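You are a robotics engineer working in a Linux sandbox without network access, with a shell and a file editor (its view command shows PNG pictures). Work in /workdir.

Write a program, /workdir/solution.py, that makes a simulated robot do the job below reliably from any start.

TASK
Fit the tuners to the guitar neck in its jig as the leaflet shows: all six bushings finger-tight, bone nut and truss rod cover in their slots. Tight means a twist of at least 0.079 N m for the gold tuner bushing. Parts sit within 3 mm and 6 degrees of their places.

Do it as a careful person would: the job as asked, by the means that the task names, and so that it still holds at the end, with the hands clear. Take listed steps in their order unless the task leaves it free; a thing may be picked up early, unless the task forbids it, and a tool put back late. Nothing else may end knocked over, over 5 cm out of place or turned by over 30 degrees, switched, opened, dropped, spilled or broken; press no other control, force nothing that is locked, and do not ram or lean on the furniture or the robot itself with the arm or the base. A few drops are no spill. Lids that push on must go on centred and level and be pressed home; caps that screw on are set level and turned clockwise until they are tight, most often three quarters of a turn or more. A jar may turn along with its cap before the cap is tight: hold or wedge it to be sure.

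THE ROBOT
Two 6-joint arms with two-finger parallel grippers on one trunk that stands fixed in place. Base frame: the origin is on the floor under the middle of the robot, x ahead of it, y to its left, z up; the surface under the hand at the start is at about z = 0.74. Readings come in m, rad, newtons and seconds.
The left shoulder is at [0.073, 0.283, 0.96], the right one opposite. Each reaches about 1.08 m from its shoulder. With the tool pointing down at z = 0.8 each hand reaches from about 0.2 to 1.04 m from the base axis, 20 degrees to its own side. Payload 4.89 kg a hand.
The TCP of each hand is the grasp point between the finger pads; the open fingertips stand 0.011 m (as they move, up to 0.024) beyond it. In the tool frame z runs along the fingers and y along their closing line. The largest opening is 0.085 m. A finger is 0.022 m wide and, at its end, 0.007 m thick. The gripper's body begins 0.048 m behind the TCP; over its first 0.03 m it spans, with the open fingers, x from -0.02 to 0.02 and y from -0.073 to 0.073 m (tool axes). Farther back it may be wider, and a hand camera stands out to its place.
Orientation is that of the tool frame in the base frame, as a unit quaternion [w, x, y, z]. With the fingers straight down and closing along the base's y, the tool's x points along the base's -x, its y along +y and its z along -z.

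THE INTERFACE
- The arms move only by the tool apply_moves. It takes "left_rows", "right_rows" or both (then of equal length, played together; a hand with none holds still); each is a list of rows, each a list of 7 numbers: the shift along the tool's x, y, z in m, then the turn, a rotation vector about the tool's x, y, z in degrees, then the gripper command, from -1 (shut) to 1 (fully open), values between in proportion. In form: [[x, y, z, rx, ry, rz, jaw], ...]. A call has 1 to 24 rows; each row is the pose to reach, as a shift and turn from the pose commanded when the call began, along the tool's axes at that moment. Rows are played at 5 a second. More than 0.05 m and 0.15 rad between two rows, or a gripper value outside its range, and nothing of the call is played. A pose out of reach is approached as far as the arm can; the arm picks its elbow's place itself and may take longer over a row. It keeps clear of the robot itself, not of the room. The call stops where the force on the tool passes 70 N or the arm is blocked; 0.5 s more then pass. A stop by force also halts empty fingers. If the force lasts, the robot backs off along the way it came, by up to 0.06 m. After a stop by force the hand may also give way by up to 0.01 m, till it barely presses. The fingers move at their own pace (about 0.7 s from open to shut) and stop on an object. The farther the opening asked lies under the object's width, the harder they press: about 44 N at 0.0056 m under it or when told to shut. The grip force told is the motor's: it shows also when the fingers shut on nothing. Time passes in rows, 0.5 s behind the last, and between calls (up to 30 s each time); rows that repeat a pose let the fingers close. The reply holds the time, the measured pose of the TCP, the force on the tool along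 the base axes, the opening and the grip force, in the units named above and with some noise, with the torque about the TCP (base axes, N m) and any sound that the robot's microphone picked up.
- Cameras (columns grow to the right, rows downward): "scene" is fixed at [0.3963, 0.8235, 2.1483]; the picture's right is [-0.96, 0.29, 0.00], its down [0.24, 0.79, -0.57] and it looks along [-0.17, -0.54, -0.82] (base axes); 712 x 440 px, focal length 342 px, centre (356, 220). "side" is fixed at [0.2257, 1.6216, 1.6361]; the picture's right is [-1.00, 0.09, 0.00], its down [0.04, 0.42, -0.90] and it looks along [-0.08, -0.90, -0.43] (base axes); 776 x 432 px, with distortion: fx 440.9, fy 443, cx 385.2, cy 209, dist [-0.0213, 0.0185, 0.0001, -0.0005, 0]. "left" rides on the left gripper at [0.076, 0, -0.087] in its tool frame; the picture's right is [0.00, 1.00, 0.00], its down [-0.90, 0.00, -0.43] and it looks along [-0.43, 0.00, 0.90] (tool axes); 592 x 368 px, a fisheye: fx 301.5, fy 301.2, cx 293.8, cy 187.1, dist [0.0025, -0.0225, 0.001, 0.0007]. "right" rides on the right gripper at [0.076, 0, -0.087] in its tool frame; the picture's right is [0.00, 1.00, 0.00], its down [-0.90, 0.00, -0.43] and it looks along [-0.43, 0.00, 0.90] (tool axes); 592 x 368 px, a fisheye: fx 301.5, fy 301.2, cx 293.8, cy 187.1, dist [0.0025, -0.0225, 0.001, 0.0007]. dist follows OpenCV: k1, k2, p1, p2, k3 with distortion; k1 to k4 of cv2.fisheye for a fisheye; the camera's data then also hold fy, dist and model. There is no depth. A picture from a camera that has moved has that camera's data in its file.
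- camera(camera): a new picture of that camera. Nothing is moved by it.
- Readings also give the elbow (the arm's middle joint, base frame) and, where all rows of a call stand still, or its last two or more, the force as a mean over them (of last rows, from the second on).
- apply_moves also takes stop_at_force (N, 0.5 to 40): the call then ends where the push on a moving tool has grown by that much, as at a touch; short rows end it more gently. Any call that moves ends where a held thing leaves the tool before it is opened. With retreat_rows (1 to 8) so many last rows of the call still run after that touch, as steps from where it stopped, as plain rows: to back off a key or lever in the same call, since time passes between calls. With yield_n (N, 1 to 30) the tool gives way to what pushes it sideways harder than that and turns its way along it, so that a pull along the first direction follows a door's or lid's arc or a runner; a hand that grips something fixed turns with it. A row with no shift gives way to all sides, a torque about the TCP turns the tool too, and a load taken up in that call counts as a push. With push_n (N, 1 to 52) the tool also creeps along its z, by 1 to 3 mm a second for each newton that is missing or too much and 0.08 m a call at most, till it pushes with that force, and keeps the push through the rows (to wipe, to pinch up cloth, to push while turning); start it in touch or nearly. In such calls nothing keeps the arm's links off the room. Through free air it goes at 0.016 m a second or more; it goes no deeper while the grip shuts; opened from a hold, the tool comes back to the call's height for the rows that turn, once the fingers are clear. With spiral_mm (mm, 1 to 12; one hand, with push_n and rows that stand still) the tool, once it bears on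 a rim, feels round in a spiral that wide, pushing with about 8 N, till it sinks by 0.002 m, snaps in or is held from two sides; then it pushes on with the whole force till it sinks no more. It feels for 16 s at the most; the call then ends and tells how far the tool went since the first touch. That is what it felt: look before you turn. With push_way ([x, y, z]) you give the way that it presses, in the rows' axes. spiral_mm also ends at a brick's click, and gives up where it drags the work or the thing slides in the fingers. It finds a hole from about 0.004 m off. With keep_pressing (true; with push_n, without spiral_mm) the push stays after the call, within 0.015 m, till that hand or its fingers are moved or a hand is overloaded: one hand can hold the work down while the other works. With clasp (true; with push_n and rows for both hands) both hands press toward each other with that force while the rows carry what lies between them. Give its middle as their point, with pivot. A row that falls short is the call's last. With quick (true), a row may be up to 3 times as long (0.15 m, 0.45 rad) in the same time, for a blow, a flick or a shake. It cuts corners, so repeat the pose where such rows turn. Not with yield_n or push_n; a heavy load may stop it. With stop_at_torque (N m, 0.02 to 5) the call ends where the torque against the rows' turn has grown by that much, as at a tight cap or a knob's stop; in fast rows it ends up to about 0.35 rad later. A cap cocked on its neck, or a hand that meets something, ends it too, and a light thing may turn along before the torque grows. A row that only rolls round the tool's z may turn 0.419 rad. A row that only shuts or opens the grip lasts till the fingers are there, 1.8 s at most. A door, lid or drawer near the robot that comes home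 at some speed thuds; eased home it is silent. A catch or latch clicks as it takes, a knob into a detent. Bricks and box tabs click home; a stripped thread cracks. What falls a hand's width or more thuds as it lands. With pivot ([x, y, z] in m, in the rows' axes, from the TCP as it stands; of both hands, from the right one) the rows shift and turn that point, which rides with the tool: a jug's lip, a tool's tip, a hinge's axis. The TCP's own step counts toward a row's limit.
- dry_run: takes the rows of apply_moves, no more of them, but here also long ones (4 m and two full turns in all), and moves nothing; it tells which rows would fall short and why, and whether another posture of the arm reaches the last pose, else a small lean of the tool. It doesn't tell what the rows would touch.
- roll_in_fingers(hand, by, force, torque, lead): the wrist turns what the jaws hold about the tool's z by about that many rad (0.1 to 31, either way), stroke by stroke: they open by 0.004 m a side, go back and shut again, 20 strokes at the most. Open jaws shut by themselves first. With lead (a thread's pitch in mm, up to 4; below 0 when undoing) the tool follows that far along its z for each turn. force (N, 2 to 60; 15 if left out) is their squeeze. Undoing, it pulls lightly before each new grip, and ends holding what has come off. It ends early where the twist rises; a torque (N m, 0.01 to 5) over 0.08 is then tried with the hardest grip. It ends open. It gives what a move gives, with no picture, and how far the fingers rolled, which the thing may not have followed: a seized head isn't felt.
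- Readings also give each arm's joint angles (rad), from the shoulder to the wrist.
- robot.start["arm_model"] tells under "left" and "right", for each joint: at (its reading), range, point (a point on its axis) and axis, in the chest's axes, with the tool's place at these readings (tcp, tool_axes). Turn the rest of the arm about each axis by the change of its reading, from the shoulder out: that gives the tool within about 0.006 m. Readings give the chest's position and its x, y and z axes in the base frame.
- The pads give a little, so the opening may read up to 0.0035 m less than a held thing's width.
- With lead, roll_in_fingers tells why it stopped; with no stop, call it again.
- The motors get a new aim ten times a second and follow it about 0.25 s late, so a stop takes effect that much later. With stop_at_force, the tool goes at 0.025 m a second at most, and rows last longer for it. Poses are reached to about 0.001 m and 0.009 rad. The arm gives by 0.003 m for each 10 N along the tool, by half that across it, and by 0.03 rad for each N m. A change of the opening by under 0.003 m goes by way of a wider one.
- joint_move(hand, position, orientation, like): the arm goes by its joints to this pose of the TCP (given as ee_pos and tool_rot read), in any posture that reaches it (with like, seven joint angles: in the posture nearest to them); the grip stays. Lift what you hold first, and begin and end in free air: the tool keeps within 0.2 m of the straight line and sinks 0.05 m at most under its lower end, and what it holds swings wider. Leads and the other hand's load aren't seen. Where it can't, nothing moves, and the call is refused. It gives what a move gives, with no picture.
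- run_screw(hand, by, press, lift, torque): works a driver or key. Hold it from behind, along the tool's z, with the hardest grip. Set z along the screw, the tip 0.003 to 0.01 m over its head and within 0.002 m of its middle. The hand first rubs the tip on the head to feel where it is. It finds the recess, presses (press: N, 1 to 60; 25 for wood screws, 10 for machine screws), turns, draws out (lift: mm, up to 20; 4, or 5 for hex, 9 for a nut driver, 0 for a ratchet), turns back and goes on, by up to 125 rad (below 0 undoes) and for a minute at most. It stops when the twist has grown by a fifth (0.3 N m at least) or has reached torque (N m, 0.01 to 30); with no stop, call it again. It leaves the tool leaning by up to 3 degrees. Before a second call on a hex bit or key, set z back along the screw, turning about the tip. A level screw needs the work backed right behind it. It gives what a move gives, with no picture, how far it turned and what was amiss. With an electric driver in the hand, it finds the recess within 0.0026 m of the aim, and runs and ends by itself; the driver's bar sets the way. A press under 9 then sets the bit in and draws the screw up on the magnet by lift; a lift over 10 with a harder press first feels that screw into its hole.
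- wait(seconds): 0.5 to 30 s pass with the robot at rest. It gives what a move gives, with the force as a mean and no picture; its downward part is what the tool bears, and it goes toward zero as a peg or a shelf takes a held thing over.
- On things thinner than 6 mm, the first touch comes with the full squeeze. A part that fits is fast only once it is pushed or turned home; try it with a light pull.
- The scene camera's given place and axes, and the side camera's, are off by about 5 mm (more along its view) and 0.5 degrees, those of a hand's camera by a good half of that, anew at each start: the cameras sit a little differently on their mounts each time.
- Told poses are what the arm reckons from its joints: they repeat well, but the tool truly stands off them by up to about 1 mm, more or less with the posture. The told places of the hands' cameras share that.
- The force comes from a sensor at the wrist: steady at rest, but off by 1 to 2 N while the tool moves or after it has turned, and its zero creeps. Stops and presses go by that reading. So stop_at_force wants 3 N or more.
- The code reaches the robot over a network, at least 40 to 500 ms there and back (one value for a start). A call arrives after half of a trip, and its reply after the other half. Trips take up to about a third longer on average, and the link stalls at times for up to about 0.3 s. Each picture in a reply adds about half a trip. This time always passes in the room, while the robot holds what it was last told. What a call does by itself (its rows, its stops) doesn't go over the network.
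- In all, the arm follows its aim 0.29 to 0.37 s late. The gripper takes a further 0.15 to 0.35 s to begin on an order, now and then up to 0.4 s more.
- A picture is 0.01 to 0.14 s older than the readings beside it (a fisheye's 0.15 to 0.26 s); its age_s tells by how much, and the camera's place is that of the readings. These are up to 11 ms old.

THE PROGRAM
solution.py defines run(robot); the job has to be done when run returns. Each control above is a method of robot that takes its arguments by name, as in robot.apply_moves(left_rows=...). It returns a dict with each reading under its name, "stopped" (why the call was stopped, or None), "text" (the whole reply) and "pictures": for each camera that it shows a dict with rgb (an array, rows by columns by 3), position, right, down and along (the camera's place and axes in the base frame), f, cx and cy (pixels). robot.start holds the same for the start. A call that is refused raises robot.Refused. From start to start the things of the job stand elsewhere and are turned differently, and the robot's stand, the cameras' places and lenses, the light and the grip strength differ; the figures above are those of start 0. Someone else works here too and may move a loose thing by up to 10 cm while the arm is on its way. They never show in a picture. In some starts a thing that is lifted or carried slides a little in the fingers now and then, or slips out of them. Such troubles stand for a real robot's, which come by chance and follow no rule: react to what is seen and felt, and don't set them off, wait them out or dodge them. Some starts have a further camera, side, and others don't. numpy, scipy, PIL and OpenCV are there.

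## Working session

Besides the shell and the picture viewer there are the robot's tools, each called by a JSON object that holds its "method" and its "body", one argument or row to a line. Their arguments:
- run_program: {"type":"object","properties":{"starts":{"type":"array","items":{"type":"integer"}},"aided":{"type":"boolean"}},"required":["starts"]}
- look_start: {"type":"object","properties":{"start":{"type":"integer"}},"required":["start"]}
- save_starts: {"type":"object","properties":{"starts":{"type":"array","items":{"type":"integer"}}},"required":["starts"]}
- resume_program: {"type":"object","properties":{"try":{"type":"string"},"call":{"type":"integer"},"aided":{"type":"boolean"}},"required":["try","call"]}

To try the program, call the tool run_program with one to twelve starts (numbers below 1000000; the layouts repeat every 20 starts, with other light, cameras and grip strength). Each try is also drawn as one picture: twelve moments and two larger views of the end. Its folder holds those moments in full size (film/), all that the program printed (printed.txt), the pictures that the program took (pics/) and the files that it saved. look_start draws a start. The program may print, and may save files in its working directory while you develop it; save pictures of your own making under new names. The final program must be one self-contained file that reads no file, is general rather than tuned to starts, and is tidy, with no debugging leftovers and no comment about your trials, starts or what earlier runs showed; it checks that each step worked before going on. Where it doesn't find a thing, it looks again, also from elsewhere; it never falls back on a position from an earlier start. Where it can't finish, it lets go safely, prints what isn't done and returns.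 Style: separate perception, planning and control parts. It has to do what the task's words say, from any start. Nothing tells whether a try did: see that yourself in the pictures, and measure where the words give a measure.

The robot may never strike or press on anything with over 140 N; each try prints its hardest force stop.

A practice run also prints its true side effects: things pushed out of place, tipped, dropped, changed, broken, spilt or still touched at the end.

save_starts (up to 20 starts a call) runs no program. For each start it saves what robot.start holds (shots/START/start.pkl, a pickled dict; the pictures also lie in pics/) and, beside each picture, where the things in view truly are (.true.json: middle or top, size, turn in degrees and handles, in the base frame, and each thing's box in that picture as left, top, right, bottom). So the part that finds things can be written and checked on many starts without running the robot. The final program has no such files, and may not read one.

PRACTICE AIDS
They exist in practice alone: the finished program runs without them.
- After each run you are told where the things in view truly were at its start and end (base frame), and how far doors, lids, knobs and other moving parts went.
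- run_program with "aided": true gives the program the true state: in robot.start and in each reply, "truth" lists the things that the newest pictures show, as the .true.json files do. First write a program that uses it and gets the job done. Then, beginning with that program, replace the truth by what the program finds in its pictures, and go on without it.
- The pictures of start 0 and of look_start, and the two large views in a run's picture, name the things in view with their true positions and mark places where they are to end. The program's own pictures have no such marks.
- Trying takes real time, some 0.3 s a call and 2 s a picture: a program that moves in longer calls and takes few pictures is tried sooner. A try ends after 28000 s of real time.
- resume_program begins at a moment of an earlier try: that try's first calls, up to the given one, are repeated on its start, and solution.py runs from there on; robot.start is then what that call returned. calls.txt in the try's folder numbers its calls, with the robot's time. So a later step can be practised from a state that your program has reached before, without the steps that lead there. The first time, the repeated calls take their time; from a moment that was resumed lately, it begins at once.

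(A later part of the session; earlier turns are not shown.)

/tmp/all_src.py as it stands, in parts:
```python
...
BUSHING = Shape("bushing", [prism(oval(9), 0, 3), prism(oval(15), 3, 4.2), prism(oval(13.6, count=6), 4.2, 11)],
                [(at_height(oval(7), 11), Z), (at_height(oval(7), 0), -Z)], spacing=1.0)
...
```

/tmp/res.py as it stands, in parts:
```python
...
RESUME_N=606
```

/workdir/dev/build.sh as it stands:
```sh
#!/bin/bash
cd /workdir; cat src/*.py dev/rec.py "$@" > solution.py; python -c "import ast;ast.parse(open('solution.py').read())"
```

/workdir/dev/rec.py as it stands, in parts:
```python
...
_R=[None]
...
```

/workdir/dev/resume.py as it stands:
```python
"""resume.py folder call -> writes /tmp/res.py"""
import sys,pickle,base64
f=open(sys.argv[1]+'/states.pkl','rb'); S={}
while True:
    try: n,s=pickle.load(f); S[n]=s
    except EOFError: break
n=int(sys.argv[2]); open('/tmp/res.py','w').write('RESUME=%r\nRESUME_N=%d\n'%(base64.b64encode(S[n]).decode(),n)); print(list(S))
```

```bash
cd /workdir && grep -v -E "locate|plausible|camera|quick" runs/028_start51/trace.txt | cut -c1-230 | head -50
```

```text
 1056.1 #607   CHECKPOINT 607 {'tuner': (6, 0), 'bushing': (3, 3), 'nut': (0, 0), 'cover': (0, 0)}
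 1056.1 #607   > fetch bushing
 1056.1 #607     > find bushing
 1064.3 #613       > study [V, V, V], [0.7461 0.1008 0.7582], bushing
 1064.3 #613          Lead(bushing P([0.7461 0.1009 0.7637] yaw -31.2 tilt 180.0) s0.23 bushing)
 1064.3 #613     < find  = Lead(bushing P([0.7461 0.1009 0.7637] yaw -31.2 tilt 180.0) s0.23 bushing) cpu 0.9
 1064.3 #613       middle [0.7461 0.1009 0.7582] TRUTH []
 1064.3 #613     < plan_handling _, [left, right], Lead(bushing P([0.7461 0.1009 0.7637] yaw -31.2 tilt 180.0) s0.23 bushing), [] = None cpu 2.3
 1064.3 #613     < plan_drag _, [left, right], Lead(bushing P([0.7461 0.1009 0.7637] yaw -31.2 tilt 180.0) s0.23 bushing) = [left, P([0.7541 0.1089 0.788 ] yaw 0.0 tilt 180.0), [0.04 0.   0.  ]] cpu 0.4
 1064.3 #613     > drag Lead(bushing P([0.7461 0.1009 0.7637] yaw -31.2 tilt 180.0) s0.23 bushing), left, P([0.7541 0.1089 0.788 ] yaw 0.0 tilt 180.0), [0.04 0.   0.  ]
 1070.1 #614       . apply_moves left 2  p [0.7619 0.1067 0.8311] F [0.9, 0.6, -0.8] o 0.0000 
 1079.4 #617       . apply_moves left 16 {'stop_at_force': 3} p [0.754  0.1092 0.7888] F [0.0, 0.1, 0.6] o 0.0000 stopped in row 14 (left hand): the force on the tool changed by as much as was asked; the commanded pose now lies on
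 1080.6 #618       . apply_moves left 2  p [0.754  0.1092 0.7887] F [-0.8, 0.5, 4.0] o 0.0000 
 1084.4 #619       . apply_moves left 15 {'stop_at_force': 8} p [0.7942 0.1085 0.7866] F [-0.3, -0.3, 0.1] o 0.0000 
 1085.8 #620       . apply_moves left 3  p [0.7938 0.1084 0.8213] F [0.3, -0.1, -0.4] o 0.0000 
 1085.8 #620   ! fetch the fingers cannot get at a bushing
 1085.8 #620   CHECKPOINT 620 {'tuner': (6, 0), 'bushing': (3, 3), 'nut': (0, 0), 'cover': (0, 0)}
 1085.8 #620   > fetch bushing
 1085.8 #620     > find bushing
 1091.3 #622       . apply_moves left 2  p [0.7659 0.0964 0.8467] F [1.8, 2.1, -2.2] o 0.0853 
 1096.1 #627       > study [V, V, V], [0.7661 0.1009 0.7582], bushing
 1096.1 #627          Lead(bushing P([0.7566 0.0988 0.7638] yaw -37.2 tilt 180.0) s1.00 bushing)
 1096.1 #627     < find  = Lead(bushing P([0.7566 0.0988 0.7638] yaw -37.2 tilt 180.0) s1.00 bushing) cpu 1.3
 1096.1 #627       middle [0.7566 0.0988 0.7583] TRUTH ['gold tuner bushing [0.757 0.099 0.759] yaw 67.0 tilt 180']
 1096.1 #627     < plan_handling _, [left, right], Lead(bushing P([0.7566 0.0988 0.7638] yaw -37.2 tilt 180.0) s1.00 bushing), [] = [Grasp(left bushing held [ 9.4318  0.     18.5086] z[-0.26 -0.    0.97] w15.0 o20.0 c12.06), P([0.
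 1096.1 #627     > pick Grasp(left bushing held [ 9.4318  0.     18.5086] z[-0.26 -0.    0.97] w15.0 o20.0 c12.06), Lead(bushing P([0.7566 0.0988 0.7638] yaw -37.2 tilt 180.0) s1.00 bushing)
 1103.1 #630       . apply_moves left 3  p [0.7718 0.1081 0.7957] F [0.9, 6.0, -8.0] o 0.0196 
 1105.9 #631       . apply_moves left 10 {'stop_at_force': 5} p [0.7689 0.1063 0.7792] F [0.3, 0.3, 0.4] o 0.0196 
 1107.5 #632       . apply_moves left 2  p [0.7689 0.1063 0.7792] F [0.0, 0.0, 0.3] o 0.0149 
 1110.3 #633       . apply_moves left 10 {'stop_at_force': 4} p [0.7677 0.1058 0.7952] F [-0.2, 0.0, -0.6] o 0.0149 
 1110.3 #633     > set_down Grasp(left bushing held [10.104   0.     18.5086] z[-0.26 -0.    0.97] w15.0 o20.0 c12.06), P([0.6954 0.2276 0.7844] yaw -108.3 tilt 120.0)
 1116.0 #634       . apply_moves left 24  p [0.6997 0.2227 0.8424] F [1.7, -3.5, 4.1] o 0.0149 
 1118.0 #635       . apply_moves left 6  p [0.6954 0.2273 0.8044] F [2.1, -3.9, 4.5] o 0.0149 
 1121.8 #636       . apply_moves left 15 {'stop_at_force': 4.0} p [0.6955 0.2274 0.784 ] F [-0.1, 0.4, 0.3] o 0.0149 
 1121.8 #636       > let_go 0.0200
 1123.5 #637         . apply_moves left 2  p [0.6955 0.2274 0.784 ] F [-0.1, 0.4, 0.3] o 0.0196 
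 1125.2 #638         . apply_moves left 5  p [0.7052 0.2566 0.8014] F [-0.2, 0.2, -0.8] o 0.0196 
 1125.2 #638   CHECKPOINT 638 {'tuner': (6, 0), 'bushing': (3, 3), 'nut': (0, 0), 'cover': (0, 0)}
 1125.2 #638   > fetch bushing
 1125.2 #638     > find bushing
 1130.0 #640       . apply_moves left 2  p [0.6949 0.197  0.8372] F [-1.1, 0.5, 0.0] o 0.0848 
 1134.5 #645       > study [V, V, V], [0.6903 0.212  0.7645], bushing
 1134.5 #645          Lead(bushing P([0.6887 0.2221 0.7588] yaw 30.3 tilt 102.0) s1.00 bushing)
 1134.5 #645     < find  = Lead(bushing P([0.6887 0.2221 0.7588] yaw 30.3 tilt 102.0) s1.00 bushing) cpu 0.7
 1134.5 #645       middle [0.6886 0.2167 0.7577] TRUTH ['gold tuner bushing [0.689 0.217 0.757] yaw -91.0 tilt 102']
 1134.5 #645     < plan_handling _, [left, right], Lead(bushing P([0.6887 0.2221 0.7588] yaw 30.3 tilt 102.0) s1.00 bushing), [] = [Grasp(left bushing held [-12.0213   0.      18.5375] z[0.98 0.   0.21] w15.0 o27.0 c9.86), P([0.69
 1134.5 #645     > pick Grasp(left bushing held [-12.0213   0.      18.5375] z[0.98 0.   0.21] w15.0 o27.0 c9.86), Lead(bushing P([0.6887 0.2221 0.7588] yaw 30.3 tilt 102.0) s1.00 bushing)
 1141.1 #648       . apply_moves left 3  p [0.6887 0.2093 0.7949] F [-1.5, 5.8, -6.8] o 0.0272 
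 1143.8 #649       . apply_moves left 10 {'stop_at_force': 5} p [0.6881 0.2093 0.7771] F [0.6, -0.2, 0.1] o 0.0272 
 1145.5 #650       . apply_moves left 2  p [0.688  0.2093 0.777 ] F [0.6, -0.1, -0.1] o 0.0149 
```

```bash
cd /workdir && python dev/resume.py runs/026_start49 391 >/dev/null && cat > /tmp/stop.py <<'EOF'
SHORT=1
STOP=lambda job: len(job.observer.bench.fast[BUSHING])>=6 or _R[0].n>RESUME_N+400
EOF
dev/build.sh /tmp/res.py /tmp/stop.py
```

```text
(no output)
```

{"method": "resume_program", "body": {
  "try": "026_start49",
  "call": 391,
  "aided": true
}}

```text
start 49: the program ran to its end; ended at 1577 s after 513 calls; force stops 0; side effects: none; picture: runs/029_start49/film.png
truly, at the start (base frame, m): maple guitar neck middle [0.517, -0.345, 0.776], turned -91.0 degrees; tuner middle [0.573, 0.212, 0.77], turned -160.0 degrees; tuner middle [0.457, 0.262, 0.76], turned -71.0 degrees; tuner middle [0.631, 0.247, 0.76], turned 155.0 degrees; tuner middle [0.697, 0.262, 0.76], turned 164.0 degrees; tuner middle [0.774, 0.225, 0.76], turned 81.0 degrees; tuner middle [0.788, 0.085, 0.75], turned -71.0 degrees; slotted bone nut middle [0.464, 0.173, 0.758], turned 0.0 degrees; cream truss rod cover middle [0.43, 0.157, 0.747], turned -154.0 degrees; gold tuner bushing middle [0.88, 0.115, 0.745], turned 91.0 degrees; gold tuner bushing middle [0.421, -0.144, 0.745], turned -121.0 degrees; gold tuner bushing middle [0.413, 0.11, 0.745], turned -21.0 degrees; gold tuner bushing middle [0.766, 0.157, 0.747], turned -89.0 degrees; gold tuner bushing middle [0.764, -0.099, 0.745], turned -10.0 degrees; gold tuner bushing middle [0.442, 0.068, 0.755], turned -43.0 degrees; tuner jig middle [0.65, -0.312, 0.768], turned -90.0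 degrees
truly, at the end (base frame, m): maple guitar neck middle [0.65, -0.307, 0.794], turned -90.0 degrees; tuner middle [0.684, -0.094, 0.789], turned 90.0 degrees; tuner middle [0.616, -0.094, 0.789], turned -90.0 degrees; tuner middle [0.684, -0.018, 0.789], turned 90.0 degrees; tuner middle [0.615, -0.056, 0.789], turned -90.0 degrees; tuner middle [0.684, -0.056, 0.789], turned 90.0 degrees; tuner middle [0.616, -0.018, 0.789], turned -90.0 degrees; slotted bone nut middle [0.464, 0.173, 0.758], turned 0.0 degrees; cream truss rod cover middle [0.43, 0.157, 0.747], turned -154.0 degrees; gold tuner bushing middle [0.671, -0.094, 0.804], turned 89.0 degrees; gold tuner bushing middle [0.671, -0.056, 0.804], turned -151.0 degrees; gold tuner bushing middle [0.58, -0.05, 0.745], turned 93.0 degrees; gold tuner bushing middle [0.628, -0.056, 0.804], turned 15.0 degrees; gold tuner bushing middle [0.629, -0.094, 0.804], turned -30.0 degrees; gold tuner bushing middle [0.591, -0.059, 0.759], turned 51.0 degrees; red tuner board middle [0.6, 0.137, 0.749], turned -90.0 degrees
Setback with the bushings: the fingers cannot get at a bushing
Setback with the bushings: the fingers cannot get at a bushing
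Setback with the bushings: the fingers cannot get at a bushing
Setback with the bushings: the fingers cannot get at a bushing
Setback with the bushings: no bushing is in sight
Setback with the bushings: no bushing is in sight
stopped early
sim 1577 s, calls 904, pics 212, cpu 187, real 1536
```

```bash
cd /workdir && grep -E "TRUTH|! |plan_drag|plan_handling" runs/029_start49/trace.txt | cut -c1-200 | head -40; python dev/resume.py runs/026_start42 477 >/dev/null; sed -i 's/+400/+130/' /tmp/stop.py; dev/build.sh /tmp/res.py /tmp/stop.py
```

```text
  655.1 #398       middle [ 0.5794 -0.0609  0.7473] TRUTH ['gold tuner bushing [ 0.579 -0.061  0.747] yaw -178.0 tilt 90', 'gold tuner bushing [ 0.59  -0.059  0.759] yaw 51.0 tilt 0']
  655.1 #398     < plan_handling _, [left, right], Lead(bushing P([ 0.5797 -0.0663  0.7484] yaw -170.1 tilt 102.0) s0.16 bushing), [] = None cpu 1.1
  655.1 #398     < plan_drag _, [left, right], Lead(bushing P([ 0.5797 -0.0663  0.7484] yaw -170.1 tilt 102.0) s0.16 bushing) = [left, P([ 0.5715 -0.0614  0.7789] yaw 90.0 tilt 180.0), [0.   0.04 0.  
  672.5 #404   ! fetch the fingers cannot get at a bushing
  683.8 #412       middle [ 0.5803 -0.0497  0.7456] TRUTH ['gold tuner bushing [ 0.58  -0.05   0.745] yaw 93.0 tilt 180', 'gold tuner bushing [ 0.591 -0.059  0.759] yaw 51.0 tilt 0']
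  683.8 #412     < plan_handling _, [left, right], Lead(bushing P([ 0.5803 -0.0497  0.7511] yaw 70.7 tilt 180.0) s1.00 bushing), [] = None cpu 2.4
  683.8 #412     < plan_drag _, [left, right], Lead(bushing P([ 0.5803 -0.0497  0.7511] yaw 70.7 tilt 180.0) s1.00 bushing) = None cpu 0.2
  683.8 #412   ! fetch the fingers cannot get at a bushing
  694.5 #418       middle [0.8795 0.1147 0.7455] TRUTH ['gold tuner bushing [0.88  0.115 0.745] yaw 91.0 tilt 0']
  694.5 #418     < plan_handling _, [left, right], Lead(bushing P([0.8795 0.1147 0.74  ] yaw 32.3 tilt 0.0) s0.24 bushing), [] = [Grasp(left bushing held [-0.      0.     29.8664] z[ 0.  0. -1.] w11.8
  735.5 #440         off 0 [ 0.1527  0.1664 -0.3658] deg 2.6 tilt 2.0 seat [ 0.6713 -0.0944  0.8046] TRUTH ['gold tuner bushing [ 0.671 -0.094  0.804] yaw 89.0 tilt 0']
  743.0 #446       middle [ 0.7637 -0.0992  0.7455] TRUTH ['gold tuner bushing [ 0.764 -0.099  0.745] yaw -10.0 tilt 0']
  743.0 #446     < plan_handling _, [left, right], Lead(bushing P([ 0.7637 -0.0992  0.74  ] yaw -9.6 tilt 0.0) s0.22 bushing), [] = [Grasp(left bushing held [-0.     -0.     29.8664] z[ 0.  0. -1.] w1
  773.3 #462         off 1 [-0.0533  0.3955 -0.0597] deg 1.0 tilt 0.9 seat [ 0.6291 -0.0943  0.8045] TRUTH ['gold tuner bushing [ 0.629 -0.094  0.804] yaw -30.0 tilt 0']
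  781.5 #468       middle [ 0.4206 -0.1439  0.7455] TRUTH ['gold tuner bushing [ 0.421 -0.144  0.745] yaw -121.0 tilt 0']
  781.5 #468     < plan_handling _, [left, right], Lead(bushing P([ 0.4206 -0.1439  0.74  ] yaw 60.2 tilt 0.0) s0.18 bushing), [] = [Grasp(left bushing held [ 0.      0.     29.8664] z[-0.  0. -1.] w1
  814.5 #485         off 2 [-0.0741  0.449   0.1206] deg 54.5 tilt 1.2 seat [ 0.6713 -0.0568  0.804 ] TRUTH ['gold tuner bushing [ 0.671 -0.056  0.804] yaw -151.0 tilt 0']
  821.8 #491       middle [0.7652 0.1575 0.7468] TRUTH ['gold tuner bushing [0.766 0.157 0.747] yaw -89.0 tilt 90']
  821.8 #491     < plan_handling _, [left, right], Lead(bushing P([0.7597 0.1574 0.7468] yaw 82.2 tilt 89.9) s0.27 bushing), [] = [Grasp(left bushing held [16.5     0.     19.3648] z[-1. -0. -0.] w12.
  857.4 #509       middle [0.6397 0.1133 0.7571] TRUTH ['gold tuner bushing [0.64  0.113 0.757] yaw 67.0 tilt 47']
  857.4 #509     < plan_handling _, [left, right], Lead(bushing P([0.643  0.1156 0.7533] yaw -56.1 tilt 46.0) s1.00 bushing), [] = [Grasp(left bushing held [ 2.8604  0.     29.8516] z[ 0.02 -0.   -1. 
  903.4 #534         off 3 [-0.3846  0.3325  0.2517] deg 11.8 tilt 1.6 seat [ 0.6288 -0.0564  0.8045] TRUTH ['gold tuner bushing [ 0.628 -0.056  0.804] yaw 15.0 tilt 0']
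  921.0 #546       middle [ 0.5803 -0.0498  0.7456] TRUTH ['gold tuner bushing [ 0.58  -0.05   0.745] yaw 93.0 tilt 180', 'gold tuner bushing [ 0.591 -0.059  0.759] yaw 51.0 tilt 0']
  921.0 #546     < plan_handling _, [left, right], Lead(bushing P([ 0.5803 -0.0498  0.7511] yaw 108.9 tilt 180.0) s1.00 bushing), [] = None cpu 2.4
  921.0 #546     < plan_drag _, [left, right], Lead(bushing P([ 0.5803 -0.0498  0.7511] yaw 108.9 tilt 180.0) s1.00 bushing) = None cpu 0.2
  921.0 #546   ! fetch the fingers cannot get at a bushing
 1065.6 #626       middle [ 0.5804 -0.0499  0.7455] TRUTH ['gold tuner bushing [ 0.58  -0.05   0.745] yaw 93.0 tilt 180', 'gold tuner bushing [ 0.591 -0.059  0.759] yaw 51.0 tilt 0']
 1065.6 #626     < plan_handling _, [left, right], Lead(bushing P([ 0.5804 -0.0499  0.751 ] yaw 64.0 tilt 180.0) s1.00 bushing), [] = None cpu 2.0
 1065.6 #626     < plan_drag _, [left, right], Lead(bushing P([ 0.5804 -0.0499  0.751 ] yaw 64.0 tilt 180.0) s1.00 bushing) = None cpu 0.2
 1065.6 #626   ! fetch the fingers cannot get at a bushing
 1320.1 #765     ! find no bushing is in sight
 1320.1 #765   ! fetch no bushing is in sight
 1576.8 #904     ! find no bushing is in sight
 1576.8 #904   ! fetch no bushing is in sight
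```

{"method": "resume_program", "body": {
  "try": "026_start42",
  "call": 477,
  "aided": true
}}

```text
start 42: the program ran to its end; ended at 1033 s after 141 calls; force stops 0; side effects: none; picture: runs/030_start42/film.png
truly, at the start (base frame, m): maple guitar neck middle [0.493, -0.387, 0.776], turned -91.0 degrees; tuner middle [0.723, 0.272, 0.76], turned 75.0 degrees; tuner middle [0.759, 0.008, 0.76], turned -116.0 degrees; tuner middle [0.555, 0.233, 0.762], turned -138.0 degrees; tuner middle [0.464, 0.074, 0.771], turned -137.0 degrees; tuner middle [0.467, 0.268, 0.76], turned -129.0 degrees; tuner middle [0.75, -0.094, 0.76], turned 103.0 degrees; slotted bone nut middle [0.464, 0.173, 0.758], turned 0.0 degrees; cream truss rod cover middle [0.679, 0.051, 0.745], turned -161.0 degrees; gold tuner bushing middle [0.91, 0.162, 0.745], turned -161.0 degrees; gold tuner bushing middle [0.532, 0.168, 0.755], turned -56.0 degrees; gold tuner bushing middle [0.607, 0.237, 0.745], turned 35.0 degrees; gold tuner bushing middle [0.406, 0.092, 0.745], turned 38.0 degrees; gold tuner bushing middle [0.735, 0.155, 0.755], turned -109.0 degrees; gold tuner bushing middle [0.427, 0.172, 0.747], turned 80.0 degrees; tuner jig middle [0.65, -0.312, 0.768], turned -90.0 degrees
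truly, at the end (base frame, m): maple guitar neck middle [0.651, -0.307, 0.794], turned -90.0 degrees; tuner middle [0.685, -0.095, 0.789], turned 90.0 degrees; tuner middle [0.616, -0.056, 0.789], turned -90.0 degrees; tuner middle [0.685, -0.019, 0.789], turned 90.0 degrees; tuner middle [0.616, -0.094, 0.789], turned -91.0 degrees; tuner middle [0.685, -0.056, 0.789], turned 91.0 degrees; tuner middle [0.616, -0.018, 0.789], turned -90.0 degrees; slotted bone nut middle [0.464, 0.173, 0.758], turned 0.0 degrees; cream truss rod cover middle [0.672, 0.058, 0.746], turned -176.0 degrees; gold tuner bushing middle [0.629, -0.056, 0.804], turned 151.0 degrees; gold tuner bushing middle [0.671, -0.056, 0.804], turned -74.0 degrees; gold tuner bushing middle [0.629, -0.094, 0.804], turned 13.0 degrees; gold tuner bushing middle [0.671, -0.095, 0.804], turned 32.0 degrees; gold tuner bushing middle [0.701, 0.034, 0.747], turned 17.0 degrees; gold tuner bushing middle [0.672, -0.019, 0.804], turned 59.0 degrees; red tuner board middle [0.6, 0.137, 0.749], turned -90.0 degrees
Setback with the bushings: the fingers cannot get at a bushing
Setback with the bushings: the fingers cannot get at a bushing
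Setback with the bushings: the fingers closed to 6.8 mm at a bushing
stopped early
sim 1033 s, calls 618, pics 46, cpu 40, real 395
```

```bash
cd /workdir && grep -E "TRUTH|! |plan_drag|plan_handling" runs/030_start42/trace.txt | cut -c1-200 | head -30
```

```text
  788.0 #484       middle [0.6852 0.0312 0.7478] TRUTH ['gold tuner bushing [0.686 0.03  0.748] yaw 113.0 tilt 117']
  788.0 #484     < plan_handling _, [left, right], Lead(bushing P([0.6878 0.0265 0.7489] yaw -118.4 tilt 102.0) s0.25 bushing), [P([0.7003 0.0466 0.7729] yaw 119.9 tilt 150.0)] = None cpu 1.6
  788.0 #484     < plan_drag _, [left, right], Lead(bushing P([0.6878 0.0265 0.7489] yaw -118.4 tilt 102.0) s0.25 bushing) = [left, P([0.6853 0.0307 0.7794] yaw 90.0 tilt 180.0), [0.04 0.   0.  ]] cpu
  806.0 #490   ! fetch the fingers cannot get at a bushing
  816.7 #498       middle [0.6936 0.0321 0.7475] TRUTH ['gold tuner bushing [0.693 0.032 0.747] yaw 40.0 tilt 100']
  816.7 #498     < plan_handling _, [left, right], Lead(bushing P([0.6979 0.0353 0.7487] yaw -67.4 tilt 102.0) s1.00 bushing), [P([0.7003 0.0466 0.7729] yaw 119.9 tilt 150.0)] = None cpu 1.9
  816.7 #498     < plan_drag _, [left, right], Lead(bushing P([0.6979 0.0353 0.7487] yaw -67.4 tilt 102.0) s1.00 bushing) = [left, P([0.6943 0.0322 0.7793] yaw 180.0 tilt 180.0), [0.04 0.   0.  ]] cpu
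  833.8 #504   ! fetch the fingers cannot get at a bushing
  842.5 #511       middle [0.6989 0.0353 0.7478] TRUTH ['gold tuner bushing [0.7   0.035 0.747] yaw 23.0 tilt 94']
  842.5 #511     < plan_handling _, [left, right], Lead(bushing P([0.6937 0.0341 0.7489] yaw 137.2 tilt 102.0) s0.19 bushing), [P([0.7003 0.0466 0.7729] yaw 119.9 tilt 150.0)] = [Grasp(left bushing he
  860.8 #520     ! pick the fingers closed to 6.8 mm at a bushing
  860.8 #520   ! fetch the fingers closed to 6.8 mm at a bushing
  956.8 #575       middle [0.4278 0.172  0.7477] TRUTH ['gold tuner bushing [0.427 0.172 0.747] yaw 80.0 tilt 94']
  956.8 #575     < plan_handling _, [left, right], Lead(bushing P([0.433  0.171  0.7488] yaw -61.7 tilt 102.0) s0.23 bushing), [P([0.7003 0.0466 0.7729] yaw 119.9 tilt 150.0), P([0.6965 0.0448 0.7728]
  990.8 #592       middle [0.6388 0.1114 0.7571] TRUTH ['gold tuner bushing [0.638 0.112 0.757] yaw 74.0 tilt 47']
  990.8 #592     < plan_handling _, [left, right], Lead(bushing P([0.6427 0.1113 0.7533] yaw -111.0 tilt 46.0) s1.00 bushing), [P([0.7003 0.0466 0.7729] yaw 119.9 tilt 150.0), P([0.6965 0.0448 0.7728]
 1033.2 #618         off 4 [ 0.3526 -0.3455  0.1104] deg 27.7 tilt 2.5 seat [ 0.6713 -0.0182  0.8043] TRUTH ['gold tuner bushing [ 0.672 -0.019  0.804] yaw 59.0 tilt 0']
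```

```bash
cd /workdir && dev/build.sh && awk 'length>120' src/*.py; cat src/*.py > /tmp/all.py; python /tmp/undef.py /tmp/all.py
```

```text
undefined set()
unused set()
attrs? set()
```

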